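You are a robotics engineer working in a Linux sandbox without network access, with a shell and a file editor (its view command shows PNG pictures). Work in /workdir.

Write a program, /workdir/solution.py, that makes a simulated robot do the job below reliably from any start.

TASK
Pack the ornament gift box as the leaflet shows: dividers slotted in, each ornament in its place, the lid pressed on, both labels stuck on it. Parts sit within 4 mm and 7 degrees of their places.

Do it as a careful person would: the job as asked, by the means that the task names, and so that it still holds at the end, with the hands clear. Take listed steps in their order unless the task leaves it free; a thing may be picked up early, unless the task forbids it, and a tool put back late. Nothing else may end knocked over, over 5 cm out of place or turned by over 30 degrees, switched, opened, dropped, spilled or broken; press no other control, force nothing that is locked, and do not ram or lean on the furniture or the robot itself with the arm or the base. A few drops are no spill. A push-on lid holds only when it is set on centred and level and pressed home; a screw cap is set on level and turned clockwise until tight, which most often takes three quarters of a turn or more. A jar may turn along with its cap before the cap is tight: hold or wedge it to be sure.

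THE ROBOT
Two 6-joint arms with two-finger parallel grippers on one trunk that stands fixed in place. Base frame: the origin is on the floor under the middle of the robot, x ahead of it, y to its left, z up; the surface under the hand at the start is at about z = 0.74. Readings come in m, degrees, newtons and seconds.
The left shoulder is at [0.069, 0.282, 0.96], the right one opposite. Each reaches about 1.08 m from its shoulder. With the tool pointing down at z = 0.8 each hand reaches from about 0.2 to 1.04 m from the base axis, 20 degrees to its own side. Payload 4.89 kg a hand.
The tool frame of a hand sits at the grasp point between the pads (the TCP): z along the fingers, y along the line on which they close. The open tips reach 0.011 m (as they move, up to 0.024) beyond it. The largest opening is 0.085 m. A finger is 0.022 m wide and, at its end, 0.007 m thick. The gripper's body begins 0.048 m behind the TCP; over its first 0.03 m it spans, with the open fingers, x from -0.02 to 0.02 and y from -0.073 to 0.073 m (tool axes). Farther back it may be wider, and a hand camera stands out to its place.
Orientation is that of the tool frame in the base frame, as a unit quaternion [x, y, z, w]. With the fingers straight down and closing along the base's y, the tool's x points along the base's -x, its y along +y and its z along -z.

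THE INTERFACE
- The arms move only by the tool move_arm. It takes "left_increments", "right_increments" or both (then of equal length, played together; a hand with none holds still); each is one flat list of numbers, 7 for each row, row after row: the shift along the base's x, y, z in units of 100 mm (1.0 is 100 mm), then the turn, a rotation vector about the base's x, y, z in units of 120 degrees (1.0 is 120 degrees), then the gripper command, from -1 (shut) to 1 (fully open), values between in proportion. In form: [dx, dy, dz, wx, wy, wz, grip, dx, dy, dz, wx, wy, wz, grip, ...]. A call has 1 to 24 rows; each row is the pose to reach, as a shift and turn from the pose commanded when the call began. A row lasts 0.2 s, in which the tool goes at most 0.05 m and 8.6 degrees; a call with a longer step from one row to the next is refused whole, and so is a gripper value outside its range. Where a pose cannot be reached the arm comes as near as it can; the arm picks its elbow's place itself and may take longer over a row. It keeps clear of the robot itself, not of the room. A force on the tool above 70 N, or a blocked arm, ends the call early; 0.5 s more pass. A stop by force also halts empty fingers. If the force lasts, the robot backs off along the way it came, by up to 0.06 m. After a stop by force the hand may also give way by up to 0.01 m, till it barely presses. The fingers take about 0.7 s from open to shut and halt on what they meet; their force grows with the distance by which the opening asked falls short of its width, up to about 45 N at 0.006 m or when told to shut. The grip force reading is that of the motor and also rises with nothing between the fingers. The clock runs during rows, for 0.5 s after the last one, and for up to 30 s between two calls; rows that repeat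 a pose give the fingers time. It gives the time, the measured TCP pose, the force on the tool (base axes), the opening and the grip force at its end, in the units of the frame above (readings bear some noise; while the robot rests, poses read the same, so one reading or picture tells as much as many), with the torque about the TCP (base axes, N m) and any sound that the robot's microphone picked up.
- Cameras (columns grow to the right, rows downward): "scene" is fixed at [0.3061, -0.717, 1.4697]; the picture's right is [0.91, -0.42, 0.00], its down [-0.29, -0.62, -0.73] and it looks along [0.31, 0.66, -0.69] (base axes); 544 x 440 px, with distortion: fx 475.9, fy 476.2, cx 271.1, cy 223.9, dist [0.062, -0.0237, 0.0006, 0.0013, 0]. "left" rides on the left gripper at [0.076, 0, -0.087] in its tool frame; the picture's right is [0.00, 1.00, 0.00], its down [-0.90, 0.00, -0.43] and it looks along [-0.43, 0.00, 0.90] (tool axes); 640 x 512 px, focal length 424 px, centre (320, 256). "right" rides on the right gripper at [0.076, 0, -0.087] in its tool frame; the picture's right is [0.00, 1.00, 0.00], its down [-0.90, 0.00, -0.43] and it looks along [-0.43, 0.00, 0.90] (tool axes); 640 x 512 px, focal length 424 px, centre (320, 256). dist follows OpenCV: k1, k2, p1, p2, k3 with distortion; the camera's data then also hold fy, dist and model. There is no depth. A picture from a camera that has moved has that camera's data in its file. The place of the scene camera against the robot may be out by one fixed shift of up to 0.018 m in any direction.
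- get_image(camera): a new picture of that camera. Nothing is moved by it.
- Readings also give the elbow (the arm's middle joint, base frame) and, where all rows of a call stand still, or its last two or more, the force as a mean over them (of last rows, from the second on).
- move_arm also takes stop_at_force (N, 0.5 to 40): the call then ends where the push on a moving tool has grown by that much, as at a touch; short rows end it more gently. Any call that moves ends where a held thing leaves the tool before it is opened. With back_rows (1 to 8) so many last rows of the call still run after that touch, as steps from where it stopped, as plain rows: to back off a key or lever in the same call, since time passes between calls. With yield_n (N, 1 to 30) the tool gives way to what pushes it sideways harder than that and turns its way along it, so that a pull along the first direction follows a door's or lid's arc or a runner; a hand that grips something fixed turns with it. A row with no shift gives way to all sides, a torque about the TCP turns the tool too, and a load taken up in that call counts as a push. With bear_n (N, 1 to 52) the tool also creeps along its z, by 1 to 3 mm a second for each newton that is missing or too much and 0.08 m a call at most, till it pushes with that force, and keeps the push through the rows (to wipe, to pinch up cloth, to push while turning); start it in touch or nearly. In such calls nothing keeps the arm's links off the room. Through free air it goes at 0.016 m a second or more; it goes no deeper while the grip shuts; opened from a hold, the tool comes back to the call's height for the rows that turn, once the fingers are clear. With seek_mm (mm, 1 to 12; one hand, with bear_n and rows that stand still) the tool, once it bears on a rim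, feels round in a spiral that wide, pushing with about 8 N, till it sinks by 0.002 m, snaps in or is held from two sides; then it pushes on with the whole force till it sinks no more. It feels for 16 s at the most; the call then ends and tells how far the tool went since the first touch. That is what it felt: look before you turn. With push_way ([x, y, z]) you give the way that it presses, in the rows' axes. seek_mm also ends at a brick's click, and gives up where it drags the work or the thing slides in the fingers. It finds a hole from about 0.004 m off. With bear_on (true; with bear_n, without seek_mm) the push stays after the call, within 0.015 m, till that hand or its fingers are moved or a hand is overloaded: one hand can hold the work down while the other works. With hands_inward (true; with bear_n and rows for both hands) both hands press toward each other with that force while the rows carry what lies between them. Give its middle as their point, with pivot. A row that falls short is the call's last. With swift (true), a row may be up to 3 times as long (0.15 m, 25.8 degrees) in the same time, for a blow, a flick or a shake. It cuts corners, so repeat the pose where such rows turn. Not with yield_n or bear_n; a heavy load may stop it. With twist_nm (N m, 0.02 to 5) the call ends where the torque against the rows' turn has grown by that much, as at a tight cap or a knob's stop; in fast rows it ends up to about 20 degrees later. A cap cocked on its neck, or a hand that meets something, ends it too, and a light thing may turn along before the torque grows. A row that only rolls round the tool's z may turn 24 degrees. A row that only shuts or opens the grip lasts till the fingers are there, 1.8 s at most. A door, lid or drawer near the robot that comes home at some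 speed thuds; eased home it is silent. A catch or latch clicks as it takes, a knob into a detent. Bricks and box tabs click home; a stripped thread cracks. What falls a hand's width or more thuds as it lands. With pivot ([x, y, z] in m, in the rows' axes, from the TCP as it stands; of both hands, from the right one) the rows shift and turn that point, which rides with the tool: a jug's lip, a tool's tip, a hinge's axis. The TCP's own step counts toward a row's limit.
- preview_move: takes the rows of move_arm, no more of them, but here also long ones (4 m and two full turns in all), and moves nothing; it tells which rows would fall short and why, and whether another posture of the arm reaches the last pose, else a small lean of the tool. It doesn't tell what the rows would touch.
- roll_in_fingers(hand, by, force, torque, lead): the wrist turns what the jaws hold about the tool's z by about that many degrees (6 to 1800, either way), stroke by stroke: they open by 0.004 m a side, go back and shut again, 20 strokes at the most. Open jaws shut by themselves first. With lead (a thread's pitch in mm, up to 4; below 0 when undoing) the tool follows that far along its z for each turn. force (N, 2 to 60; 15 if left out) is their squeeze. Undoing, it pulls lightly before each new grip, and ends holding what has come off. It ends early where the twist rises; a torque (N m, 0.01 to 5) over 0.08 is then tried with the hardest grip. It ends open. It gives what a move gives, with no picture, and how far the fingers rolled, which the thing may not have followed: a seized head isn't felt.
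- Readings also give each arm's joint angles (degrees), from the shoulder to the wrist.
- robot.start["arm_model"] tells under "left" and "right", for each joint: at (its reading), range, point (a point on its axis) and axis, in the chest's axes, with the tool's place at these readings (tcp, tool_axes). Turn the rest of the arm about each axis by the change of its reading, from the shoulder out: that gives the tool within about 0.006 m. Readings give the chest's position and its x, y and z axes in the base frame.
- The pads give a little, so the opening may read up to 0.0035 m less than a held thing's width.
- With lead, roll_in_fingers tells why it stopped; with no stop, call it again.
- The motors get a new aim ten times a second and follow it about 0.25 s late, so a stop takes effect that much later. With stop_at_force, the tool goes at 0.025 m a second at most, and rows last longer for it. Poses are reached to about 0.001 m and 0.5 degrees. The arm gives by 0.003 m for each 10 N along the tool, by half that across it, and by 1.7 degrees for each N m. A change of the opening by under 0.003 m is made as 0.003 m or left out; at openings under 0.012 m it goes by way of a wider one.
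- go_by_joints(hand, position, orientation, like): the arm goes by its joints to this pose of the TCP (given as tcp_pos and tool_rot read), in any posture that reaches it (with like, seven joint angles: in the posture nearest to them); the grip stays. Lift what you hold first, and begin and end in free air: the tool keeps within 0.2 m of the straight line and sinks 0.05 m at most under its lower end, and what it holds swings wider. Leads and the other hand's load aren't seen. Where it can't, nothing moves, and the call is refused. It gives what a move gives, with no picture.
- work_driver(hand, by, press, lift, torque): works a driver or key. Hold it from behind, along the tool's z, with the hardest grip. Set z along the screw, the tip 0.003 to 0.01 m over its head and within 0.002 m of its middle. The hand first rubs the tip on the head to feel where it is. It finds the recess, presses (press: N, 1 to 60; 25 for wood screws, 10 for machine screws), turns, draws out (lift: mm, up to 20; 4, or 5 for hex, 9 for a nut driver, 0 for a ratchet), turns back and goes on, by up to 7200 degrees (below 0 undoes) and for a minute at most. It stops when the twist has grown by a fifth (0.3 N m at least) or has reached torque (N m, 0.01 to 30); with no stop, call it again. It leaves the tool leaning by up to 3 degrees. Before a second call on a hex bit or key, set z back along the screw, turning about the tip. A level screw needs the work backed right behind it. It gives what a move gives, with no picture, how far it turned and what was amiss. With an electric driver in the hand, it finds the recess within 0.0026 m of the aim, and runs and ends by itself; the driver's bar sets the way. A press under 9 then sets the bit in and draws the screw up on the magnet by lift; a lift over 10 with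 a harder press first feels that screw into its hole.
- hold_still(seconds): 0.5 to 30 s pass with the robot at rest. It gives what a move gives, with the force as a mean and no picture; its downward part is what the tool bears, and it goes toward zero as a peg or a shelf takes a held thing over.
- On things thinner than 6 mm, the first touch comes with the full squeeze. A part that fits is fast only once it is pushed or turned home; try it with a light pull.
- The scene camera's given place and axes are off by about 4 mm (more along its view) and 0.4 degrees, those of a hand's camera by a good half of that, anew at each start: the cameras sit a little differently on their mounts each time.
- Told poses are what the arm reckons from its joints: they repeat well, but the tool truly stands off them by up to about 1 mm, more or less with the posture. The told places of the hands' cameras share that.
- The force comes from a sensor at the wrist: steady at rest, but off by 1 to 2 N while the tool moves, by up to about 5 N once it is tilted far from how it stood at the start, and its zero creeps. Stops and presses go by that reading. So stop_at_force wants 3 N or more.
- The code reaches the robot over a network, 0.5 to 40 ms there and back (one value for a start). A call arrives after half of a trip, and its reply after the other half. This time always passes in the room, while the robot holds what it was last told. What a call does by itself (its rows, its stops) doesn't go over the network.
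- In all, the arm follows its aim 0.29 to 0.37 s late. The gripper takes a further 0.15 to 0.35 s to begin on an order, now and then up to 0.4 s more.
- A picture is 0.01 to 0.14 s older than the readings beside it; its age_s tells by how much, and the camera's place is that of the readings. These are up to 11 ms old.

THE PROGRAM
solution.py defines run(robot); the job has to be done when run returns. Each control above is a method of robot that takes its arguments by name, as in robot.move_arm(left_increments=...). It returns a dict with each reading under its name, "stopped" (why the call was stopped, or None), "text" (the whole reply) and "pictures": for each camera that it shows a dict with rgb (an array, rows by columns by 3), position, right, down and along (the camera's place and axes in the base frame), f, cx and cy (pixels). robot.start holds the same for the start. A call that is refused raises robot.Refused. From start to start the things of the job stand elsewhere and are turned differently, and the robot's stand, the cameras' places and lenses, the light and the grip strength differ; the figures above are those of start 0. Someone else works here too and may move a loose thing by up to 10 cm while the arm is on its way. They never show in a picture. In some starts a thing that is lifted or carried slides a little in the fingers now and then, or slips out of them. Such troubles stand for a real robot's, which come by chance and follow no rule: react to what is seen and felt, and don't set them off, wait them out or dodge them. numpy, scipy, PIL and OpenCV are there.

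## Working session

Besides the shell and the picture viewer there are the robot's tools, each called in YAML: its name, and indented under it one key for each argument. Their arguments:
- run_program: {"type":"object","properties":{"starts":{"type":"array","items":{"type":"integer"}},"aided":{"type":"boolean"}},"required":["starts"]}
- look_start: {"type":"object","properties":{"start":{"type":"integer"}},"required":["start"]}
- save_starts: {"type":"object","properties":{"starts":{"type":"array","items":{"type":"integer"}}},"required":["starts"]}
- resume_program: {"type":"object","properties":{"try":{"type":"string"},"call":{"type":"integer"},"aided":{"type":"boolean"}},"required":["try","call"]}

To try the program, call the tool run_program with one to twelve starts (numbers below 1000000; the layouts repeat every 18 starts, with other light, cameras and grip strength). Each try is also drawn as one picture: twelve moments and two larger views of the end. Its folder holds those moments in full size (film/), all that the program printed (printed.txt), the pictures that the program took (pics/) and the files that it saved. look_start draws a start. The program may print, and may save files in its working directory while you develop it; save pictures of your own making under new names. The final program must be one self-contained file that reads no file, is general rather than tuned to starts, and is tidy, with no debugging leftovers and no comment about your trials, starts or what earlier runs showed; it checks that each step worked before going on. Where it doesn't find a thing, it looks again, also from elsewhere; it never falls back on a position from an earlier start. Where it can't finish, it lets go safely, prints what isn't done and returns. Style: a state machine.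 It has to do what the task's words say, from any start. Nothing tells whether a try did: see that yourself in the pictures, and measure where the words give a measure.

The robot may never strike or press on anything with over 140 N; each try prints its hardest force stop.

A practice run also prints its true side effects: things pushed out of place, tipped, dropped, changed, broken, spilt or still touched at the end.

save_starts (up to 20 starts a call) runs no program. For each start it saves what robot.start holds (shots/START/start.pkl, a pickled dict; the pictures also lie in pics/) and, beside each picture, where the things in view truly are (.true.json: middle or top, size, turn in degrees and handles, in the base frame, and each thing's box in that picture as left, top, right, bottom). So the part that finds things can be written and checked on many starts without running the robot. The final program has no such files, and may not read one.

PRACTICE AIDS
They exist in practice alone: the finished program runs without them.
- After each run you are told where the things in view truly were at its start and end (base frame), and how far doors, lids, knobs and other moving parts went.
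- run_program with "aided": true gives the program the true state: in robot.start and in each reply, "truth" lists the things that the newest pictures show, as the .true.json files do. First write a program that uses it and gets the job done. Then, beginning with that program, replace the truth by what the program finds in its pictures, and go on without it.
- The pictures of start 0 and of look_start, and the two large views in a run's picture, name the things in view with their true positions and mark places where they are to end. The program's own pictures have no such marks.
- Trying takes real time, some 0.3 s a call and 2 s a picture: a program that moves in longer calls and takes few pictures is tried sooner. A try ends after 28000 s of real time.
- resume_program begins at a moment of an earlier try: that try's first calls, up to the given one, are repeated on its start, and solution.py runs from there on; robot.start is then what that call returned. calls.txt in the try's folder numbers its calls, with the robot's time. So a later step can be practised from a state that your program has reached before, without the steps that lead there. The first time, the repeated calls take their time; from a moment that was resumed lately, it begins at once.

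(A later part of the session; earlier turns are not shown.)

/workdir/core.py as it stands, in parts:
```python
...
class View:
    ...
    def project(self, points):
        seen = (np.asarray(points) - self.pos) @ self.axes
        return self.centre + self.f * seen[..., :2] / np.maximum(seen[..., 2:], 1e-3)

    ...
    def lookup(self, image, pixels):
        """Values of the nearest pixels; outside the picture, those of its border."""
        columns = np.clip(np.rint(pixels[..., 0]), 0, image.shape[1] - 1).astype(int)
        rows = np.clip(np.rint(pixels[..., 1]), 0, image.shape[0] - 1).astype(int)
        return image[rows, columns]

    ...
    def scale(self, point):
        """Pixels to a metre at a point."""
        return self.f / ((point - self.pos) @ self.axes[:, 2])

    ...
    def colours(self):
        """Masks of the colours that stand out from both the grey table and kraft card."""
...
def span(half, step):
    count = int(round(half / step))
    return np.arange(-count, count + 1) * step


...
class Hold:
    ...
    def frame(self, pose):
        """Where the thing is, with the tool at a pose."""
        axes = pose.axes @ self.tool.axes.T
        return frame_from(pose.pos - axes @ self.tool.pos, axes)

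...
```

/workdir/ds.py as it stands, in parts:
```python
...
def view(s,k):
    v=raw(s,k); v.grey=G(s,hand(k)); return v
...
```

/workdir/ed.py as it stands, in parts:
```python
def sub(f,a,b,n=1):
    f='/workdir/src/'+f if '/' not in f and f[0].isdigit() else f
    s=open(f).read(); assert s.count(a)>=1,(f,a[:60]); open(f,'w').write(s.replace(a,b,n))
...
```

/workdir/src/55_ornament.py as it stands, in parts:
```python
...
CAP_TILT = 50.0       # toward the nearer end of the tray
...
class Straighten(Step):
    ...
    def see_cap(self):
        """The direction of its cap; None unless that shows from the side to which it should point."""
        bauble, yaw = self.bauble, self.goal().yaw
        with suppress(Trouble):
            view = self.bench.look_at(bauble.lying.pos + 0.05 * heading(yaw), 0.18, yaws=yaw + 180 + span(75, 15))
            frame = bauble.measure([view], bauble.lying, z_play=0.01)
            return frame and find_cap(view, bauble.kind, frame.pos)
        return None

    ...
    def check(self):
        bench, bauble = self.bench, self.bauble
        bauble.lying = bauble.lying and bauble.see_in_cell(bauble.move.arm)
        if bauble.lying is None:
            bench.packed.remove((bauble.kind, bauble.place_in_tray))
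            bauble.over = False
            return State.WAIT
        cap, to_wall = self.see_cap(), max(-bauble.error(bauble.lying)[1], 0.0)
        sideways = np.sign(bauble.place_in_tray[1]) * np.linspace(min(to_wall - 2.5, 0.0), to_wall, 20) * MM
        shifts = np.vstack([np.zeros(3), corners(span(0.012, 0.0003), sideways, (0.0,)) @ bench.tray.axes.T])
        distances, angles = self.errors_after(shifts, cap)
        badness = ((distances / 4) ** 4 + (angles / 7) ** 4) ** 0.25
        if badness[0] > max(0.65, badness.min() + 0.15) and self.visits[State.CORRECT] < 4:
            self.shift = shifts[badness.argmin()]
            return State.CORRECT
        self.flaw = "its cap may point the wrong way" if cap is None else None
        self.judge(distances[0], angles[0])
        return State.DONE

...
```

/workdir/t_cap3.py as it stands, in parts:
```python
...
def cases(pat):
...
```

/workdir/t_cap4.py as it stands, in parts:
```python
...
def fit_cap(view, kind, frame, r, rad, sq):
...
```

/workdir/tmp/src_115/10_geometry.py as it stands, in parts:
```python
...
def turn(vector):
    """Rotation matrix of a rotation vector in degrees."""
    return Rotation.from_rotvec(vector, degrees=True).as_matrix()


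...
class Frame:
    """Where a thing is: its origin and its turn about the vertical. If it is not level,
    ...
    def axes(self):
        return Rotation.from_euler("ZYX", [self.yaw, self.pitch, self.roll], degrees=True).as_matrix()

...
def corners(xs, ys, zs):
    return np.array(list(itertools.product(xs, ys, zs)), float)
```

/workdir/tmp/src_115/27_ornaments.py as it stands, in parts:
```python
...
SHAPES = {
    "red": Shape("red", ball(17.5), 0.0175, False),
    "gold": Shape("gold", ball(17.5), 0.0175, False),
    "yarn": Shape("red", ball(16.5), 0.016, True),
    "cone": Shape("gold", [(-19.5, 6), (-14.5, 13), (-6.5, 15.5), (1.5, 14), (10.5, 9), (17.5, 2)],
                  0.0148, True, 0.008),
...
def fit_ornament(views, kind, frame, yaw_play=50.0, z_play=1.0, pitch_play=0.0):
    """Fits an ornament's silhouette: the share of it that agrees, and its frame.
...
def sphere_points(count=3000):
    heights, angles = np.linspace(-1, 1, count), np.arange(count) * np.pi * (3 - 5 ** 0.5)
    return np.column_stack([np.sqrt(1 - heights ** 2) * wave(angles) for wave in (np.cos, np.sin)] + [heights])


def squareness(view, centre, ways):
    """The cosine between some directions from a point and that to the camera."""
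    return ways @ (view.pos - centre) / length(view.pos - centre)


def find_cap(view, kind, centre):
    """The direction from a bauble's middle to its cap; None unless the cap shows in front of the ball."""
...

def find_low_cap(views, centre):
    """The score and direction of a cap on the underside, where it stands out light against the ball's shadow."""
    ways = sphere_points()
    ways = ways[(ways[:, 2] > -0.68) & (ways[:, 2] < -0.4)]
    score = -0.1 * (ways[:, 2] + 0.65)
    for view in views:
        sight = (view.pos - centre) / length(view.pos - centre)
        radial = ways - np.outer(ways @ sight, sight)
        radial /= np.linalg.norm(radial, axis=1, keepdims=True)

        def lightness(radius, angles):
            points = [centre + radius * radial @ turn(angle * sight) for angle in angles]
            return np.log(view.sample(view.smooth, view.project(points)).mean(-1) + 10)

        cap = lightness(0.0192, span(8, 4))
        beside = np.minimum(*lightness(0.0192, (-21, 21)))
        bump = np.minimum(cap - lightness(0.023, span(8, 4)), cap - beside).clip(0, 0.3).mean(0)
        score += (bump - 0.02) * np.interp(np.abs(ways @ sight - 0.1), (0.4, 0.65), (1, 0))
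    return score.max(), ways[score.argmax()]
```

```bash
cd /workdir && cat ed.py && sed -n 205,222p src/27_ornaments.py && cat t_cap3.py && cat sol.sh build.sh && sed -n 1,510p src/55_ornament.py
```

```text
def sub(f,a,b,n=1):
    f='/workdir/src/'+f if '/' not in f and f[0].isdigit() else f
    s=open(f).read(); assert s.count(a)>=1,(f,a[:60]); open(f,'w').write(s.replace(a,b,n))
def cut(f,a,b,new):
    f='/workdir/src/'+f if '/' not in f and f[0].isdigit() else f
    s=open(f).read(); i=s.index(a); j=s.index(b,i) if b else len(s); open(f,'w').write(s[:i]+new+s[j:])
        return None
    spots = corners(span(0.03, MM), span(0.018, MM), (0.005,))
    red = view.lookup(view.colours["red"], view.project(frame.place(spots)))
    return heading(frame.yaw + (90 if spots[red, 1].sum() > 0 else -90))


def sphere_points(count=3000):
    heights, angles = np.linspace(-1, 1, count), np.arange(count) * np.pi * (3 - 5 ** 0.5)
    return np.column_stack([np.sqrt(1 - heights ** 2) * wave(angles) for wave in (np.cos, np.sin)] + [heights])


def squareness(view, centre, ways):
    """The cosine between some directions from a point and that to the camera."""
    return ways @ (view.pos - centre) / length(view.pos - centre)


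def find_cap(view, kind, centre):
    """The direction from a bauble's middle to its cap; None unless the cap shows in front of the ball."""
from viz import *
import harness,re,sys
def cases(pat):
  for f in sorted(glob.glob(f'runs/{pat}/v*.pkl')):
    d=pickle.load(open(f,'rb'))
    if not d['tag'] or not d['tag'][0].startswith('straight') or d['tag'][1]!='check': continue
    v=lv(f[:-10],int(f[-8:-4])); k='gold' if 'gold' in d['tag'][0] else 'red'; sg=1 if 'first' in d['tag'][0] else -1
    g=at_height(v.tray.place((sg*.0843,sg*(.0613 if k=='red' else -.0613),0)),FLOOR+.0175)
    xs=[x for x in v.truth if x['name']==k+' bauble' and length(g-x['centre'])<.015]
    G=Frame(g,v.tray.yaw+90-90*sg)
    if not xs or G.local(v.pos)[0]<.02: continue
    yield f,v,k,G,xs[0]
if __name__=='__main__':
  ims=[]
  for f,v,k,G,x in cases(sys.argv[1]):
    s,fr=fit_ornament([v],k,G,z_play=.01); c=find_cap(v,k,fr.pos)
    im=plain(v,2); dots(im,v,silhouette(v,fr.place(SHAPES[k].points),30),sc=2)
    if c is not None: dots(im,v,fr.pos+.019*c,(0,0,255),2,2)
    t=np.radians(x['tilt']); dots(im,v,fr.pos+.019*G.axes@[np.sin(t),0,np.cos(t)],(255,0,0),2,1)
    p=(v.project(fr.pos)*2).astype(int); im=im[p[1]-110:p[1]+110,p[0]-110:p[0]+110].copy(); cv2.putText(im,'%d %.2f'%(x['tilt'],s),(3,14),0,.45,(0,255,255),1); ims.append(im)
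  sheet(ims[:24],6)
#!/bin/sh
# sol.sh 'args'
sh /workdir/build.sh
printf "import sys; sys.path.insert(0,'/workdir')\nimport harness\ndef run(robot): harness.run(robot,$1)\n" > /workdir/solution.py
cat src/*.py > core.py


@dataclass
class Push:
    """A push across a cell, in millimetres: with the back of the shut fingers, or with one pad of the open hand."""
    start: float            # y of the pushing face, as far back as the walls allow
    end: float
    height: float = 3.0     # of the finger tip over the tray's floor
    opening: float = 0.0
    lean: float = 0.0


@dataclass
class Way:
    """How one kind of ornament is handled, in millimetres. The cells leave no room for the fingers
    round its place, so it is set down beside it and pushed, or let go from a little higher.
    As they let go, the fingers may each spring some 3 mm wider than they are told to."""
    width: float            # between the pads
    squeeze: float          # the opening asked for
    release: float
    depth: float            # of the finger tips beyond its middle
    along: tuple            # places along it where it can be gripped
    down_y: float           # where it is set down
    drop: float = 0.0
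    push: Push = None


WAYS = {
    "cone": Way(29.6, 26.6, 32, 5, (-4,), 32, push=Push(51.5, 39.3)),
    "yarn": Way(31, 23, 37, 4, (0,), 33.5, push=Push(51.5, 40.8)),
    "gold": Way(35, 32, 37, 4.5, (0,), 60.3, drop=28),
    "red": Way(35, 32, 37, 4.5, (0,), 60.3, drop=28),
    "cinnamon": Way(28, 24, 31, 5, (0, 15, -15, 28, -28), 46.3, push=Push(30.5, 47.9)),
    "sprig": Way(25, 22, 31.5, 4.5, (0, -12, 12), 31.3, drop=16, push=Push(45, 34.7, 21, 65, 12)),
}
CAP_TILT = 50.0       # toward the nearer end of the tray
CAP_SAG = 1.5         # by how many degrees the cap's weight rolls the ball on as it lands
SQUARE = 0.77         # the least squareness at which a cap's direction can be told well


class Ornament(Step):
    """Puts one ornament of a kind in its place: x, y (mm) and yaw in the tray."""
    vital = False

    def __init__(self, bench, name, kind, x, y, yaw):
        super().__init__(bench, name)
        self.kind, self.shape, self.way = kind, SHAPES[kind], WAYS[kind]
        self.place_in_tray = (x * MM, y * MM, self.shape.rest, yaw)
        self.thing = self.view = None
        self.cap = self.berries = None      # the directions of a bauble's cap, and of berries that are not on top
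        self.ready = True       # whether it lies in such a way that it may go straight to the tray
        self.doubted = None     # a place that the slanting look did not confirm, so it is looked at from above again
        self.balked = False     # whether the last grip on it has failed
        self.lying = None       # where it is thought to lie in its cell
        self.remedy = self.pushed_to = None

    # ---- finding it

    def measure(self, views, frame, any_way=False, **plays):
        """Its frame near a rough one; None if nothing fits there."""
        turns = {"cone": np.arange(0, 360, 45), "sprig": (0, 180)}.get(self.kind, (0,)) if any_way else (0,)
        pitches = {"cone": (-80, -40, 0, 35)}.get(self.kind, (-25, 0, 25)) if plays.get("pitch_play") else (0,)
        share, frame = max((fit_ornament(views, self.kind, frame.moved((0, 0, turned, 0, pitch)), **plays)
                            for turned in turns for pitch in pitches), key=lambda fit: fit[0])
        if self.kind == "sprig" and not frame.pitch:
            frame = match_berries(views, frame) or frame
        return frame if share > 0.5 else None

    def find(self):
        bench = self.bench
        likely = [t for t in bench.things if t.kind == self.kind
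                  or (SHAPES[t.kind].colour == self.shape.colour and t.blur > 0.3)]
        if not likely:
            return State.SEARCH
        wanted = min(likely, key=lambda t: (t.kind != self.kind) + length(t.frame.pos - bench.tray.pos))
        bench.things.remove(wanted)
        self.view = bench.look_at(wanted.frame.pos)
        bench.note(self.view)
        near = [t for t in bench.things if t.kind == self.kind and length(t.frame.pos - wanted.frame.pos) < 0.04]
        if not near:
            return State.FIND
        self.thing = min(near, key=lambda t: t.blur + length(t.frame.pos - wanted.frame.pos))
        start = self.view.on_level(self.view.project(self.thing.frame.pos), TABLE + 0.002 + self.shape.rest)
        may_have_fallen = self.visits[State.RECOVER] or self.doubted is not None or bench.is_over_tray(start)
        if may_have_fallen and self.find_askew(start, 0.04):
            return self.examine()
        frame = self.measure([self.view], Frame(start, self.thing.frame.yaw), True, z_play=0.3)
        if frame is None:
            bench.things.remove(self.thing)
            return State.FIND
        self.thing.frame = frame
        return self.examine()

    def search(self):
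        return self.examine() if self.find_askew(self.bench.tray.pos, 0.16) else super().search()

    def lies_flat(self, frame):
        return frame.pos[2] < TABLE + self.shape.rest + 0.012 and abs(frame.pitch) < 15

    def find_askew(self, point, reach):
        """Looks from all round for one that is tipped or on top of other things, near a point. True if there is one."""
        bench = self.bench
        views = bench.look_round(point, 30 * self.visits[State.FIND])
        others = [t for t in bench.things if SHAPES[t.kind].colour != self.shape.colour]
        for spotted in spot_in_space(views, self.shape, point) if len(views) > 1 else ():
            if length(flat(spotted.pos - point)) > reach or any(t.covers(spotted.pos) for t in others):
                continue
            slope_shows = self.kind not in BALLS + ("cone",) * bench.is_over_tray(spotted.pos)
            frame = self.measure(views, spotted, True, z_play=5, pitch_play=30 * slope_shows)
            if frame and not self.lies_flat(frame) and bench.is_ornament(frame.pos, views[0]):
                self.view, self.thing = bench.look_at(frame.pos), Thing(self.kind, frame)
                self.forget_at(frame)
                bench.things.append(self.thing)
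                return True
        return False

    def forget_at(self, frame):
        """Strikes what has been noted of its colour at a frame off the list of loose things."""
        self.bench.things = [t for t in self.bench.things if SHAPES[t.kind].colour != self.shape.colour
                             or not Thing(self.kind, frame).covers(t.frame.pos)]

    def examine(self):
        """Sees which way up it lies, now that it is found, and tells what is to be done with it."""
        frame = self.thing.frame
        self.berries = berry_side(self.view, frame) if self.kind == "sprig" and self.lies_flat(frame) else None
        self.cap, self.ready = None, self.berries is None and self.lies_flat(frame)
        if self.move and self.ready and self.is_near_place(frame):
            self.lying, self.pushed_to = frame, None
            return State.CHECK
        if self.kind in BAUBLES:
            self.cap, self.ready = self.look_for_cap()
        return State.PICK

    def is_near_place(self, frame):
        """Whether it has fallen into its cell in such a way that it can be brought to its place there."""
        along, across, turned = self.error(frame)
        set_down = self.way.down_y - abs(self.place_in_tray[1]) / MM
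        rolls = 7 * (self.kind in BALLS)
        return (abs(along) < 8 + rolls and abs(across - set_down / 2) < abs(set_down) / 2 + 5 + rolls
                and abs(turned) < 15)

    def look_for_cap(self):
        """The direction of a bauble's cap, from above or else from the sides, and whether it was seen squarely.
        The direction is None if the cap does not show."""
        bench, arm, views, centre = self.bench, self.bench.arm, [self.view], self.thing.frame.pos

        def look_from(yaws, slant):
            """Adds a picture from that side. False if there is none, or if the ball is hidden in it."""
            nonlocal centre
            pose = next(bench.viewpoints(arm, centre, 0.17, slant, yaws), None)
            if not (pose and self.can_go(arm, pose)):
                return False
            bench.travel(arm, pose, rest=2)
            view = arm.look()
            if share_on([view], [view.colours[self.shape.colour]], centre + 0.8 * self.shape.points) < 0.5:
                return False
            views.append(view)
            centre = (self.measure(views, self.thing.frame, z_play=3) or self.thing.frame).pos
            return True

        def confirmed_cap():
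            """A cap that the last picture shows near the ball's edge counts only if a square look shows it too."""
            cap = find_cap(views[-1], self.kind, centre)
            if cap is None or squareness(views[-1], centre, cap) > SQUARE:
                return cap
            look_from(bearing(-cap) + span(30, 15), min(np.degrees(np.arccos(cap[2])), 63))
            return find_cap(max(views, key=lambda view: squareness(view, centre, cap)), self.kind, centre)

        found, low = confirmed_cap(), (0.0, None)
        for yaw in arm.outward(centre) + np.array([0, 80, 155, -155, -80]):
            if found is None and low[0] < 0.2 and look_from(yaw + span(15, 15), 63):
                found, low = confirmed_cap(), find_low_cap(views, centre)
        if found is None:
            return low[1] if low[0] > 0.06 else None, False
        return found, any(squareness(view, centre, found) > SQUARE for view in views)

    # ---- choosing a grip

    def holding(self, twist, lean=(0.0, 0.0, 0.0), along=0.0, depth=None):
        depth = self.way.depth if depth is None else depth
        return Hold(tips_at((along * MM, 0.0, 0.0), twist, lean, self.way.width * MM).backed(-depth * MM))

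    def upright_grips(self, arm, frame, cap):
        """Picks after which the hand can put it straight down in the tray, each with its hold."""
        if cap is not None:
            first = np.cross(cap, (1.0, 0.01, 0.0) if cap[2] > 0.99 else UP)
            for angle, twist in itertools.product(range(0, 360, 15), (0, 180)):
                across = turn(cap * angle) @ first / length(first)
                hold = self.holding(twist)
                axes = np.column_stack([np.cross(across, cap), across, cap]) @ turn([0.0, CAP_SAG - CAP_TILT, 0.0])
                pick = pose_from(frame.pos + axes @ hold.tool.pos, axes @ hold.tool.axes, 0.0)
                if length(pick.lean) < 58 and abs(across[2]) < 0.3:
                    yield arm.unwound(pick), hold
        else:
            for along, twist in itertools.product(self.way.along, (0, 180)):
                hold = self.holding(twist, along=along)
                for yaw in range(0, 360, 15) if self.kind in BALLS else (0,):
                    yield hold.pose(arm, frame.moved((0, 0, yaw))), hold

    def openings(self):
        return 2 * self.shape.half[1] + np.array([0.016, 0.008])

    def set_down(self, turned=0.0):
        x, y, z, yaw = self.place_in_tray
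        return self.bench.in_tray((x, np.sign(y) * self.way.down_y * MM, z + self.way.drop * MM, yaw + turned))

    def plan_direct(self, frame, cap):
        bench = self.bench
        clutter = bench.clutter(self.thing, max(TABLE, frame.pos[2] - self.shape.rest))
        for arm in bench.nearer_first(frame.pos):
            room, moves, ends = bench.room(arm), [], {}
            blocks = np.vstack([room, clutter])
            for (pick, hold), turned in itertools.product(self.upright_grips(arm, frame, cap),
                                                          (0, 180) if self.kind == "cinnamon" else (0,)):
                put = hold.pose(arm, self.set_down(turned))
                key = tuple(np.r_[put.pos, put.yaw].round(4))
                if key not in ends:
                    around = [put.shifted(y * heading(put.yaw + 90)) for y in (-0.035, 0.035)]
                    ends[key] = bench.is_free(arm, around + [put.at_height(CRUISE)], 0.03, room)
                for opening in self.openings() if ends[key] else ():
                    gap = self.grasp_gap(arm, pick, opening, self.way.width * MM, blocks)
                    if gap >= 0:
                        turns = abs(pick.yaw - arm.outward(pick.pos)) + abs(put.yaw - arm.outward(put.pos))
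                        cost = 0.00002 * turns + 0.3 * abs(hold.tool.pos[0]) - opening - min(gap, 0.006)
                        moves.append((cost, len(moves), Move(arm, pick, opening, hold, turn=turned), put))
                        break
            for _, _, move, put in sorted(moves)[:6]:
                if self.can_go(arm, move.pick.backed(0.05), put.at_height(CRUISE)):
< truncated lines 279-288 >
        leans = [np.zeros(3)] + [size * heading(way) for size in (12, 22, 32, 40, 48) for way in range(0, 360, 30)]
        twists = range(0, 360, 30) if self.kind in BALLS else (0, 180)
        styles = (0, 7, 0), (0, 4, 0), (0, 0, 0), (25, 3, 0), (-25, 3, 0), (45, 2, 0), (-45, 2, 0), (0, -1, 5.5)
        for skew, depth, give in styles:
            for lean, along, twist in itertools.product(leans, self.way.along, twists):
                if not ((skew or depth > 4) and self.kind in BALLS):
                    yield (self.holding(twist + skew, lean, along, depth),
                           self.holding(twist, lean @ spin(skew), along, depth),
                           0.036 * np.tan(np.radians(abs(skew))), give * MM)

    def plan_aside(self):
        """A move to a free place on the table; if it can be, one from where it can be taken straight to the tray."""
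        bench, frame, width = self.bench, self.thing.frame, self.way.width * MM
        clutter = bench.clutter(self.thing, max(TABLE, frame.pos[2] - self.shape.rest))
        spots = bench.free_spots()
        spots = spots[:3] + spots[3::max(1, len(spots) // 8)]
        arms = [(arm, np.vstack([bench.room(arm), clutter]), np.vstack([bench.room(arm), bench.clutter(self.thing)]))
                for arm in bench.nearer_first(frame.pos)]
        halfway = None
        for (taking, hold, wider, give), (arm, here, there) in itertools.product(self.any_grips(), arms):
            pick = taking.pose(arm, frame)
            holds = [self.holding(0, (pitch, 0.0, 0.0)) for pitch in (0, 18, -45)] if self.kind in BALLS else [hold]
            if self.cap is not None:
                least = 0.35 if halfway else min(0.35, self.cap[2] - 0.03)
                holds = [held for held in holds if held.tool.axes[2] @ pick.axes.T @ self.cap > least]
            fitting = (opening for opening in self.openings() + wider
                       if self.grasp_gap(arm, pick.backed(give), opening, width, here) >= 0)
            opening = holds and arm.joints(pick) and next(fitting, None)
            if not opening or not self.can_go(arm, pick.backed(0.05)):
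                continue
            near_spots = [spot for spot in spots if abs(arm.outward(spot)) < 60]
            for held, spot, yaw in itertools.product(holds, near_spots, span(135, 45)):
                aside = Frame(spot + self.shape.rest * UP, arm.outward(spot) + yaw - held.tool.yaw)
                put = held.pose(arm, aside)
                cap = None if self.cap is None else put.axes @ pick.axes.T @ self.cap
                if (self.grasp_gap(arm, put.backed(1.2 * give), self.way.release * MM + 0.004, width, there) >= 0
                        and self.can_go(arm, pick.backed(0.05), put.backed(0.05))):
                    halfway = halfway or Move(arm, pick, opening, held, aside)
                    if cap is not None and cap[2] < 0.35:
                        break
                    if self.plan_direct(aside, cap):
                        return Move(arm, pick, opening, held, aside)
        return halfway

    # ---- moving it

    def pick(self):
        planned = self.thing.frame
        direct = self.ready or (self.berries is None and self.visits[State.SET_ASIDE] > 3)
        move = (direct and self.plan_direct(planned, self.cap)) or self.plan_aside()
        if move is None:
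            return State.MAKE_ROOM
        self.move = move
        view = self.hover()
        frame = self.measure([self.view, view], planned, z_play=3) or planned
        again = self.measure([view], frame, z_play=0.01)
        moved = again is None or length(again.pos - frame.pos) > 0.003 or length(flat(frame.pos - planned.pos)) > 0.005
        if moved and (self.doubted is None or length(planned.pos - self.doubted) > 0.002):
            self.doubted = planned.pos
            self.bench.note(view)
            return State.FIND
        frame = frame if self.ready and self.kind not in BALLS else replace(planned, pos=frame.pos)
        move.pick = Hold.of(planned, move.pick).pose(move.arm, frame)
        reach = self.shape.half[0] - self.shape.half[1]
        self.balked = True
        self.come_down()
        self.take(self.way.squeeze * MM, (0.018, 0.036), np.linspace((-reach, 0, 0), (reach, 0, 0), 5), 0.02)
        self.balked = False
        self.bench.things.remove(self.thing)
        self.lift()
        return State.SET_ASIDE if move.aside else State.PLACE

    def roll(self, frame, shift, yaws, behind=0.5):
        """Rolls it by a level shift, under finger tips at one of these yaws, which start that share of the shift
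        behind its top. False if the arms cannot do it."""
        top = frame.pos + self.shape.rest * UP - behind * shift
        hold_tray = self.bench.is_over_tray(frame.pos) and self.kind not in BALLS
        return any(self.drag(top, yaw, 2 * shift, hold_tray, self.thing) for yaw in yaws)

    def make_room(self):
        frame, reach = self.thing.frame, self.shape.half[0] - self.shape.half[1]
        spine = frame.place(corners((-reach / 2, reach / 2), (0,), (0,)))
        body = frame.place(self.shape.points[::5])
        for most, behind in ((0.021, 0.5), (0.009, -0.3)):
            for shift in self.roomy_shifts(body, spine, self.bench.clutter(self.thing), most)[:12]:
                if self.roll(frame, shift, bearing(shift) + np.array([0, 90]), behind):
                    self.thing.frame = replace(frame, pos=frame.pos + shift)
                    return State.FIND
        raise Trouble("no arm can take it")

    def set_aside(self):
        bench, move, arm = self.bench, self.move, self.move.arm
        put = move.hold.pose(arm, move.aside)
        bench.travel(arm, put.raised(0.035))
        if not arm.holds:
            raise Trouble("it has slipped out of the fingers")
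        arm.touch(put, 4)
        arm.grip(self.way.release * MM + 0.004)
        arm.go(put.backed(0.05), step=0.012, rest=0)
        bench.things.append(Thing(self.kind, move.aside))
        return State.FIND

    def place(self):
        move, arm = self.move, self.move.arm
        if move.aside:
            return State.SET_ASIDE
        view = self.show_tray(move.hold.pose(arm, self.set_down(move.turn)).at_height(CRUISE - 0.02))
        expected = move.hold.frame(arm.actual)
        share, frame = fit_ornament([view], self.kind, expected, yaw_play=0.3, z_play=0.01)
        if self.kind == "sprig":
            frame = match_berries([view], frame) or frame
        slide = expected.local(frame.pos)[0]
        if share > 0.8 and abs(slide) > 0.005 and self.kind not in BAUBLES:
            move.hold = Hold.of(Frame(expected.place((slide, 0, 0)), expected.yaw), arm.actual)
        put = move.hold.pose(arm, self.set_down(move.turn))
        arm.go(put.at_height(RIM + 0.045), rest=0)
        return self.lower(put)

    def lower(self, put):
        """Sets it down in its cell and draws the hand out."""
        arm = self.move.arm
        if arm.touch(put, 4) and arm.pose.pos[2] > put.pos[2] + (0.005 if self.way.drop else 0.012):
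            raise Trouble("it met something on the way down")
        arm.grip(self.way.release * MM)
        arm.go(put.at_height(RIM + 0.04), step=0.008, rest=0)
        self.lying, self.pushed_to = self.set_down().moved((0, 0, 0, -self.way.drop)), None
        return State.CHECK

    # ---- bringing it to its exact place

    def error(self, frame):
        """How far a frame is from its place: along the cell and outward (mm), and turned (degrees)."""
        goal = self.bench.in_tray(self.place_in_tray)
        along, across, _ = (frame.pos - goal.pos) @ spin(self.bench.tray.yaw) / MM
        turned = 0.0 if self.kind in BALLS else wrap(frame.yaw - goal.yaw, 180 if self.kind == "cinnamon" else 360)
        return along, across * np.sign(self.place_in_tray[1]), turned

    def see_in_cell(self, arm=None):
        """Measures the tray anew, and then its frame where it is thought to lie; None if it is not there."""
        bench = self.bench
        for _ in range(4):
            view = bench.look_at(self.lying.pos + 0.3 * flat(bench.tray.pos - self.lying.pos), 0.25, arm)
            before = bench.tray
            if bench.track_tray(view):
                break
            bench.refind_tray(bench.arm)
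            self.lying = Frame(bench.tray.place(before.local(self.lying.pos)),
                               self.lying.yaw + bench.tray.yaw - before.yaw)
        else:
            raise Trouble("the tray cannot be measured")
        bench.note(view)
        frame = self.measure([view], self.lying, z_play=0.01)
        if (frame is None or length(frame.pos - self.lying.pos) > 0.02
                or (self.kind == "sprig" and berry_side(view, frame) is not None)):
            return None
        return frame

    def check(self):
        bench = self.bench
        frame = self.lying = self.lying and self.see_in_cell(self.move.arm)
        if frame is None:
            return State.FIND
        self.forget_at(frame)
        along, across, turned = self.error(frame)
        self.remedy = self.choose_remedy(along, across, turned)
        if self.remedy:
            return State.CORRECT
        bench.packed.append((self.kind, self.place_in_tray))
        self.judge(np.hypot(along, across), turned)
        return State.DONE

    def behind(self, across):
        """How much farther from its place it lies than where it is set down, in millimetres."""
        push = self.way.push
        return (across + abs(self.place_in_tray[1]) / MM - self.way.down_y) * np.sign(push.start - push.end)

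    def choose_remedy(self, along, across, turned):
        """The method that mends these errors; None if they are small, or if nothing more can be done."""
        push, tries = self.way.push, self.visits[State.CORRECT]
        if push is None or tries > 8:
            return None
        room_for_fingers = not self.way.drop and -3 < self.behind(across) < 13
        if room_for_fingers and (self.behind(across) > 3 or abs(along) > 2.2 or abs(turned) > 6) and tries < 6:
            return self.shift
        if across * np.sign(push.start - push.end) > 1.8:
            return self.push
        if self.kind in BALLS and np.hypot(along, across) > 3 and tries < 5:
            return self.roll_back
        if self.kind == "sprig" and abs(along) > 2.5 and tries < 5:
            return self.slide
        return None

    def correct(self):
        return self.remedy()

    def roll_back(self):
        """Rolls a ball that has gone astray under the push back to where it was set down."""
        shift = flat(self.set_down().pos - self.lying.pos)
        if not self.roll(self.lying, shift, [self.bench.tray.yaw + 90]):
            raise Trouble("no arm can roll it")
        self.lying, self.pushed_to = replace(self.lying, pos=self.lying.pos + shift), None
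        return State.CHECK

    def slide(self):
        """Slides it along its cell, under the finger tips."""
        stroke = -self.error(self.lying)[0] * MM * heading(self.bench.tray.yaw)
        if not self.drag(self.lying.pos + self.shape.rest * UP, self.bench.tray.yaw + 90, stroke, True):
            raise Trouble("no arm can slide it")
        self.lying, self.pushed_to = replace(self.lying, pos=self.lying.pos + stroke), None
        return State.CHECK

    def shift(self):
        """Takes it again where it lies and sets it down in line with its place."""
        move, arm = self.move, self.move.arm
        _, across, turned = self.error(self.lying)
        move.hold = self.holding(round(move.hold.tool.yaw / 180) * 180, along=min(self.way.along, key=abs))
        put = move.hold.pose(arm, self.set_down(move.turn))
        offset = self.bench.tray.local(self.lying.pos) - self.bench.tray.local(self.set_down().pos)
        pick = replace(put, yaw=put.yaw + turned).shifted(
            self.bench.tray.axes @ (offset * (1, self.behind(across) > 0, 0)))
        self.bench.travel(arm, pick.at_height(RIM + 0.04), opening=self.way.release * MM, rest=3)
        if arm.touch(pick, 5) and arm.pose.pos[2] > pick.pos[2] + 0.004:
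            raise Trouble("the fingers met something beside it")
        arm.squeeze(self.way.squeeze * MM, arm.pose)
        arm.go(pick.raised(0.003), put.raised(0.003), step=0.002)
        return self.lower(put)

    def push(self):
        """Pushes it across its cell, at a slant if it is off line; a further push makes up what is still missing."""
        arm, push = self.move.arm, self.way.push
        x, y, _, yaw = self.place_in_tray
        direction, (along, across, _) = np.sign(push.end - push.start), self.error(self.lying)
        end = push.end if self.pushed_to is None else self.pushed_to - across
        start = push.start + 1.5 * direction * min(self.visits[State.RECOVER], 2)
        if not push.opening:
            start = direction * max(direction * start, direction * (end + across) - 3)
        meets = np.clip(end + across, *sorted((start, end)))
        remaining = np.sign(along) * max(abs(along) - 0.4 * abs(across), 0.0)
        outward = np.sign(y) * heading(self.bench.tray.yaw + 90)

        def pose(face, off_line):
            at = self.bench.in_tray((x + (off_line + self.way.along[0] * np.cos(np.radians(yaw))) * MM,
                                     np.sign(y) * face * MM, push.height * MM, 0))
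            down = self.move.hold.tool.yaw + self.set_down(self.move.turn).yaw
            hand = arm.unwound(tips_at(at.pos, down, push.lean * direction * outward, push.opening * MM))
            sideways = hand.axes[:, 1] * np.sign(hand.axes[:, 1] @ outward) * direction
            return hand.shifted(sideways * MM * (push.opening / 2 if push.opening else -13))

        first, last = pose(start, along), pose(end - direction, remaining)
        self.bench.travel(arm, first.backed(0.045), opening=push.opening * MM, rest=4)
        if arm.touch(first, 5) and arm.pose.pos[2] > first.pos[2] + 0.004:
            raise Trouble("the fingers met something beside it")
        arm.go(pose(meets, along), pose(end, remaining), step=0.001)
        arm.go(last, last.backed(0.05), step=0.012, rest=0)
        self.lying, self.pushed_to = self.lying.moved((*(-across * outward[:2]), 0)), end
        return State.CHECK

    def recover(self):
        """What has slipped out is first looked for under the hand, and on top of what is packed."""
        arm = self.bench.arm
        slipped, below = arm.load is not None and not arm.holds, at_height(arm.actual.pos, TABLE + self.shape.rest)
        state = super().recover()
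        if not slipped:
            return state
        self.lying, tray = None, self.bench.tray.pos
        with suppress(Trouble):
            self.bench.note(self.bench.look_at(below, 0.32))
        points = [below] * (length(below - tray) > 0.08) + [tray] * (length(below - tray) < 0.3)
        return self.examine() if any(self.find_askew(point, 0.16) for point in points) else State.FIND


class Straighten(Step):
```

```bash
cd /workdir && cat > e1.py <<'EOF'
from ed import *
sub('27_ornaments.py','def find_low_cap(views, centre):','''def fit_cap(view, kind, frame):
    """The direction of the cap of a bauble in its cell, near the z axis of its frame; None if no cap shows there."""
    surface = sphere_points(12000)
    facing = squareness(view, frame.pos, surface)
    near = (facing > 0.45) & (surface @ frame.axes[:, 2] > 0.7)
    pixels = view.project(frame.pos + 0.0175 * surface[near])
    bare = np.where(view.lookup(view.colours[SHAPES[kind].colour], pixels), -1, 1) * facing[near]
    ways = turn(corners(span(21, 1), span(21, 1), (0,)))[:, :, 2] @ frame.axes.T
    tops = view.project(frame.pos + 0.0215 * ways)
    scores = (np.linalg.norm(tops[:, None] - pixels, axis=-1) < 0.0043 * view.scale(frame.pos)) @ bare
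    return ways[scores.argmax()] if scores.max() > 45 else None


def find_low_cap(views, centre):''')
sub('55_ornament.py','return frame and find_cap(view, bauble.kind, frame.pos)','return frame and fit_cap(view, bauble.kind, Frame(frame.pos, yaw, CAP_TILT))')
sub('55_ornament.py','max(0.65, badness.min() + 0.15)','max(0.75, badness.min() + 0.15)')
EOF
python3 e1.py && grep -n "class Frame" -A14 src/10_geometry.py && sh sol.sh "rolled={8:(3.5,0),11:(-3,0)},only=(0,1,2,3,4,5,6,7,8,9,10,11,16,17,18,19)" && cat > t_cap5.py <<'EOF'
from t_cap3 import *
for f,v,k,G,x in cases('117_*'):
    c=fit_cap(v,k,Frame(fit_ornament([v],k,G,z_play=.01)[1].pos,G.yaw,50))
    print(k,x['tilt'],None if c is None else np.degrees(np.arccos(c[2])).round(),end=' | ')
EOF
python3 t_cap5.py; cat harness.py
```

```text
67:class Frame:
68-    """Where a thing is: its origin and its turn about the vertical. If it is not level,
69-    `pitch` lowers its +x end and `roll` turns it about its x."""
70-    pos: np.ndarray
71-    yaw: float
72-    pitch: float = 0.0
73-    roll: float = 0.0
74-
75-    @cached_property
76-    def axes(self):
77-        return Rotation.from_euler("ZYX", [self.yaw, self.pitch, self.roll], degrees=True).as_matrix()
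78-
79-    def place(self, local):
80-        return self.pos + np.asarray(local, float) @ self.axes.T
81-
gold 61 57.0 | gold 53 53.0 | gold 50 53.0 | red 48 48.0 | red 39 40.0 | red 48 49.0 | gold 60 57.0 | gold 48 48.0 | gold 50 53.0 | red 50 49.0 | red 39 42.0 | red 46 48.0 | gold 59 55.0 | gold 50 49.0 | gold 50 49.0 | red 49 50.0 | red 40 42.0 | red 48 50.0 | gold 62 58.0 | gold 49 49.0 | red 50 53.0 | red 45 48.0 | red 40 39.0 | red 48 48.0 | # development wrapper: logs states, compares with truth when aided
import sys; sys.path.insert(0,'/workdir')
import core, pickle, time, traceback, os, json
from core import *
np.set_printoptions(precision=1,suppress=True,linewidth=200)
KIND={'red bauble':'red','gold bauble':'gold','red yarn ball':'yarn','gilded pine cone':'cone','berry sprig':'sprig','cinnamon bundle':'cinnamon'}
class Spy:
    def __init__(s,robot): s._r=robot; s.n=0; s.pics=0; s.truth=None; s.t=0; s.log=open('moves.txt','w')
    def __getattr__(s,k):
        v=getattr(s._r,k)
        if k in('move_arm','get_image','preview_move','hold_still'):
            def f(**kw):
                r=v(**kw); s.n+=1
                if k=='get_image': s.truth=r.get('truth'); s.pics+=1
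                if k=='preview_move' and 'every row is in reach' not in r['text']: print('      preview',s.n,r['text'][:330].replace('\n',' '))
                if k=='move_arm':
                    s.t=r['time']
                    h='left' if 'left_increments' in kw else 'right'
                    if r['stopped'] and 'as much as was asked' not in r['stopped']: print('      !',s.n,r['stopped'][:90],'w %.1f'%(r[h+'_gripper_width']*1000))
                    print(s.n,h[0],'t%.0f'%s.t,np.array(r[h+'_tcp_pos'])*1000,'F',np.array(r[h+'_ft_force']),'T',np.array(r[h+'_wrist_torque'])*1000,'w %.1f'%(r[h+'_gripper_width']*1000),'rows',len(kw[h+'_increments'])//7,'stop',kw.get('stop_at_force'),(r['stopped'] or '')[:60],file=s.log,flush=True)
                    if r.get('heard'): print('      heard',s.n,r['heard'])
                return r
            return f
        return v
def tframe(x):
    k=KIND.get(x['name']); c=np.array(x['centre'],float)
    return Frame(c,x['yaw']-(90 if k in('cone','sprig') else 0))
def ttray(spy,b):
    t=[x for x in spy.truth or [] if 'kraft tray' in x['name']]
    return t and Frame(at_height(t[0]['centre'],RIM),b.tray.yaw+wrap(t[0]['yaw']-b.tray.yaw,180))
def run(robot,first=0,restore=None,hook=None,last=99,lost=None,drop=False,droplid=None,film=False,only=None,dropo=(),downy=None,at=(0,1.1),rolled=None,astray=()):
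    spy=Spy(robot); S={}; real=sys.stdout; sys.stdout=open('log.txt','w',buffering=1)
    look=Arm.look
    def look2(a):
        v=look(a); v.call=spy.n; S['v']=v
        pickle.dump(dict(rgb=v.rgb.astype(np.uint8),f=v.f,cx=v.centre[0],cy=v.centre[1],position=v.told_pos,right=v.told_axes[:,0],down=v.told_axes[:,1],along=v.told_axes[:,2],opening=a.opening,mount=a.mount,grey=a.grey,truth=spy.truth,pose=(a.actual.pos,a.actual.yaw,a.actual.lean),tray=S['b'].tray and (S['b'].tray.pos,S['b'].tray.yaw),tag=S.get('tag')),open('v%04d.pkl'%spy.n,'wb'))
        return v
    Arm.look=look2
    play=Arm._play
    def play2(a,poses,opening,**kw):
        if film and S.get('tag',('',''))[1]=='place' and 'label' in S['tag'][0] and a.pose.pos[2]<.83 and a.partner.pose.pos[2]<.86:
            r=play(a,poses,opening,**kw); (a if bool(length(a.pose.lean)) and not a is S['b'].arm else a.partner).look(); return r
        return play(a,poses,opening,**kw)
    Arm._play=play2
    sc=Straighten.see_cap
    def sc2(st): S['cap']=sc(st); return S['cap']
    Straighten.see_cap=sc2
    judge=Step.judge
    def judge2(st,d,a): st.seen=(d,a); judge(st,d,a)
    Step.judge=judge2
    ag=core.agenda
    def agenda2(b):
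        S['b']=b; steps=ag(b)
        if restore:
            d=pickle.load(open(restore,'rb')); spy.n=d.pop('n')
            for n,(m,g,ask,p) in d.pop('arms').items(): a=b.arms[n]; a.mount,a.grey,a.asked=m,g,ask; a.pose=pose_from(*a._measured(),p)
            b.arm=b.arms[d.pop('arm')]; b.racked=[r for r in RACK if r in d['racked']]; d.pop('racked'); b.__dict__.update(d)
        if restore: b.slotted=[(s.half,s.place_in_tray) for s in steps[1:min(first,4)]]
        if lost: b.racked=list(RACK[first:]); steps[first].frame=Frame(np.array([*lost,TABLE]),0.); steps[first].left_at=steps[first].frame.pos
        if downy: WAYS['gold'].down_y=WAYS['red'].down_y=downy
        for i,(dx,dy) in (rolled or {}).items():
            st=steps[i]
            def sd(turned=0.,st=st,f=st.set_down,dx=dx,dy=dy):
                g=f(turned); return g if S['tag'][1] not in('pick','place') else replace(g,pos=g.pos+dx*MM*g.axes[:,0]+dy*MM*np.sign(st.place_in_tray[1])*heading(b.tray.yaw+90))
            def pk(st=st,f=st.pick,dx=dx):
                t=core.CAP_TILT; core.CAP_TILT=t+3.27*dx
                try: return f()
                finally: core.CAP_TILT=t
            st.set_down,st.pick=sd,pk
        for i in astray:
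            def cr(*a,st=steps[i],f=steps[i].choose_remedy):
                r=f(*a)
                if r is None and not hasattr(st,'forced'): st.forced=1; return st.roll_back
                return r
            steps[i].choose_remedy=cr
        for i in dropo:
            def lift(st=steps[i],f=steps[i].lift,i=i):
                rng=np.random.default_rng(int(abs(b.tray.pos[0])*1e6)+i); u=rng.uniform(*at)
                if hasattr(st,'dropped'): return f()
                st.dropped=1; arm=st.move.arm
                if u<.3: arm.go(st.move.pick.backed(.015+.15*u),step=.012,rest=0)
                else:
                    f(); goal=st.move.hold.pose(arm,st.set_down(st.move.turn) if i>3 else b.in_tray(st.place_in_tray).moved((0,0,st.move.turn))).at_height(CRUISE-.02)
                    b.travel(arm,arm.pose.at_height(CRUISE).toward(goal,min(1,(u-.3)/.7)),rest=0)
                l,ask=arm.load,arm.asked; arm.grip(arm.opening+.012); arm.retreat(arm.pose.backed(.03)); arm.grip(ask); arm.load=l
                raise Trouble('test drop %.2f'%u)
            steps[i].lift=lift
        if drop:
            for st in steps[1:4]:
                def place(st=st,f=st.place):
                    if hasattr(st,'dropped'): return f()
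                    st.dropped=1; arm=st.move.arm; rng=np.random.default_rng(int(abs(b.tray.pos[0])*1e6)+len(b.racked))
                    goal=st.move.hold.pose(arm,b.in_tray(st.place_in_tray).moved((0,0,st.move.turn))).at_height(CRUISE-.02)
                    b.travel(arm,arm.pose.at_height(CRUISE).toward(goal,rng.uniform(.1,1)),rest=0); l=arm.load; arm.grip(.03); arm.grip(0.); arm.load=l
                    raise Trouble('test drop')
                st.place=place
        if droplid:
            def place(st=steps[20],f=steps[20].place):
                if hasattr(st,'dropped'): return f()
                st.dropped=1; arm=st.move.arm; rng=np.random.default_rng(int(abs(b.tray.pos[0])*1e6))
                goal=st.move.hold.pose(arm,st.goal(st.move.turn,.07)).at_height(CRUISE)
                b.travel(arm,arm.pose.at_height(CRUISE).toward(goal,rng.uniform(*droplid)),rest=0); l=arm.load; arm.grip(.06); arm.grip(.031); arm.load=l
                raise Trouble('test drop')
            steps[20].place=place
        for i,st in enumerate(steps):
            st.i=i
            for name in [s.value for s in State if hasattr(st,s.value)]:
                def wrapd(st=st,name=name,f=getattr(st,name)):
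                    S['tag']=(st.name,name); print('--',st.name,name,file=spy.log); n0=spy.n; t0=time.process_time()
                    if name=='find' and not hasattr(st,'begun'):
                        st.begun=1; print('#%d %s  @%d t=%.0f'%(st.i,st.name,spy.n,spy.t))
                        d={k:v for k,v in b.__dict__.items() if k not in('arms','arm')}; d['n']=spy.n; d['arm']=b.arm.name; d['arms']={n:(a.mount,a.grey,a.asked,a.pose.yaw) for n,a in b.arms.items()}
                        if st.i: pickle.dump({**d,'views':[slim(v) for v in b.views]},open('state%02d.pkl'%st.i,'wb'))
                    try: r=f()
                    finally: pass
                    o=''
                    m=st.move
                    if name=='correct' and getattr(st,'remedy',None): o+=' '+st.remedy.__name__
                    if name=='pick' and m: o+=' %s lean %.0f yaw %.0f open %.0f w %.1f %s'%(m.arm.name,length(m.pick.lean),m.pick.yaw,m.opening*1000,m.arm.opening*1000,'ASIDE' if m.aside else '')
                    if name=='find' and isinstance(st,Divider) and st.slot not in b.racked and st.frame:
                        c=st.frame.place((0,0,-.018)); xs=[x for x in spy.truth or [] if x['name'].endswith(' divider')]
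                        o+=' LOOSE p%.0f r%.0f z%.0f'%(st.frame.pitch,st.frame.roll,(c[2]-TABLE)*1000)
                        if xs: x=min(xs,key=lambda x:length(c-x['centre'])); o+=' e%.1f t%d'%(length(c-x['centre'])*1000,x['tilt'])
                    if name=='find' and isinstance(st,Lid) and b.lid: o+=' lid %s y%.0f p%.1f r%.1f'%(b.lid.pos*1000,b.lid.yaw,b.lid.pitch,b.lid.roll)
                    if name in('find','search','recover') and r in(State.PICK,State.CHECK) and (name=='find' or r is State.PICK) and isinstance(st,Ornament) and st.thing and hasattr(st,'dropped'):
                        xs=[x for x in spy.truth or [] if KIND.get(x['name'])==st.kind]
                        if xs: x=min(xs,key=lambda x:length(st.thing.frame.pos-x['centre'])); o+=' DROPPED at %s e%.1f t%d p%.0f'%(b.tray.local(x['centre'])*1000,length(st.thing.frame.pos-x['centre'])*1000,x['tilt'],st.thing.frame.pitch)
                    if name=='check' and getattr(st,'lying',None): o+=' err %s'%np.array(st.error(st.lying))
                    if st.i==0 and name=='check': o+=' %s %s lid %s'%(b.arms['left'].mount,b.arms['right'].mount,b.lid)
                    if name=='check' and hasattr(st,'seen'): o+=' seen %.1f %.1f'%st.seen
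                    if name=='check' and isinstance(st,Straighten):
                        import judge as J
                        g=b.in_tray(st.bauble.place_in_tray); tr=[x for x in spy.truth if 'tray' in x['name'] or length(flat(g.pos-x['centre']))<.012]
                        try: o+=' TRUE %s'%np.array(J.errors(tr,b.tray.yaw)[0][1:])
                        except Exception: pass
                        c=S.pop('cap',None); o+=' cap %s'%(None if c is None else np.degrees([np.arccos(c[2]),np.arcsin((c@g.axes)[1])]))
                        if r is State.CORRECT: o+=' ROLL %s'%(st.shift@g.axes*1000)
                    if name=='check' and isinstance(st,Label):
                        lid=[x for x in spy.truth or [] if 'lid' in x['name']]; lab=[x for x in spy.truth or [] if ('price','caution')[st.index] in x['name']]
                        if lid and lab:
                            g=st.goal(st.index,b.label_turn); L=Frame(np.array(lid[0]['centre'],float),g.yaw+wrap(lid[0]['yaw']-g.yaw,180))
                            o+=' LAB %s'%np.r_[(L.local(lab[0]['centre'])[:2]-st.PLACES[st.index])*1000,wrap(lab[0]['yaw']-L.yaw,180)]
                    T=b.tray and ttray(spy,b)
                    if T and name in('check','place'):
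                        o+=' trayerr %s'%np.r_[T.local(b.tray.pos)[:2]*1000,b.tray.yaw-T.yaw]
                        if isinstance(st,Ornament) and name=='check':
                            g=b.in_tray(st.place_in_tray); G=Frame(T.place((*st.place_in_tray[:2],0)),T.yaw+st.place_in_tray[3]); sg=np.array([1,np.sign(st.place_in_tray[1])])
                            xs=[x for x in spy.truth if KIND.get(x['name'])==st.kind and length(flat(G.local(x['centre'])))<.03]
                            for x in xs: o+=' TRUE %s tilt %s'%(np.r_[((x['centre']-G.pos)@spin(T.yaw))[:2]*1000*sg,0 if st.kind in BALLS else wrap(tframe(x).yaw-G.yaw,180 if st.kind=='cinnamon' else 360)],x['tilt'])
                    if hook: o+=hook(st,name,r,spy,S) or ''
                    print('   %s>%s @%d cpu %.0f%s'%(name,r.value,spy.n,time.process_time()-t0,o))
                    return r
                setattr(st,name,wrapd)
        return [steps[i] for i in only] if only else steps[first:last+1]
    core.agenda=agenda2
    try: core.run(spy)
    except Exception: traceback.print_exc(file=sys.stdout)
    finally: Straighten.see_cap=sc; core.agenda=ag; Step.judge=judge; Arm.look=look; Arm._play=play
    print('calls',spy.n,'pics',spy.pics,'t',spy.t); sys.stdout=real; L=open('log.txt').read().splitlines(); print('\n'.join(L[-2:])[-400:])
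def slim(v):
    import copy; w=copy.copy(v); w.__dict__.pop('colours',None); w.rgb=v.rgb.astype(np.uint8); return w
```

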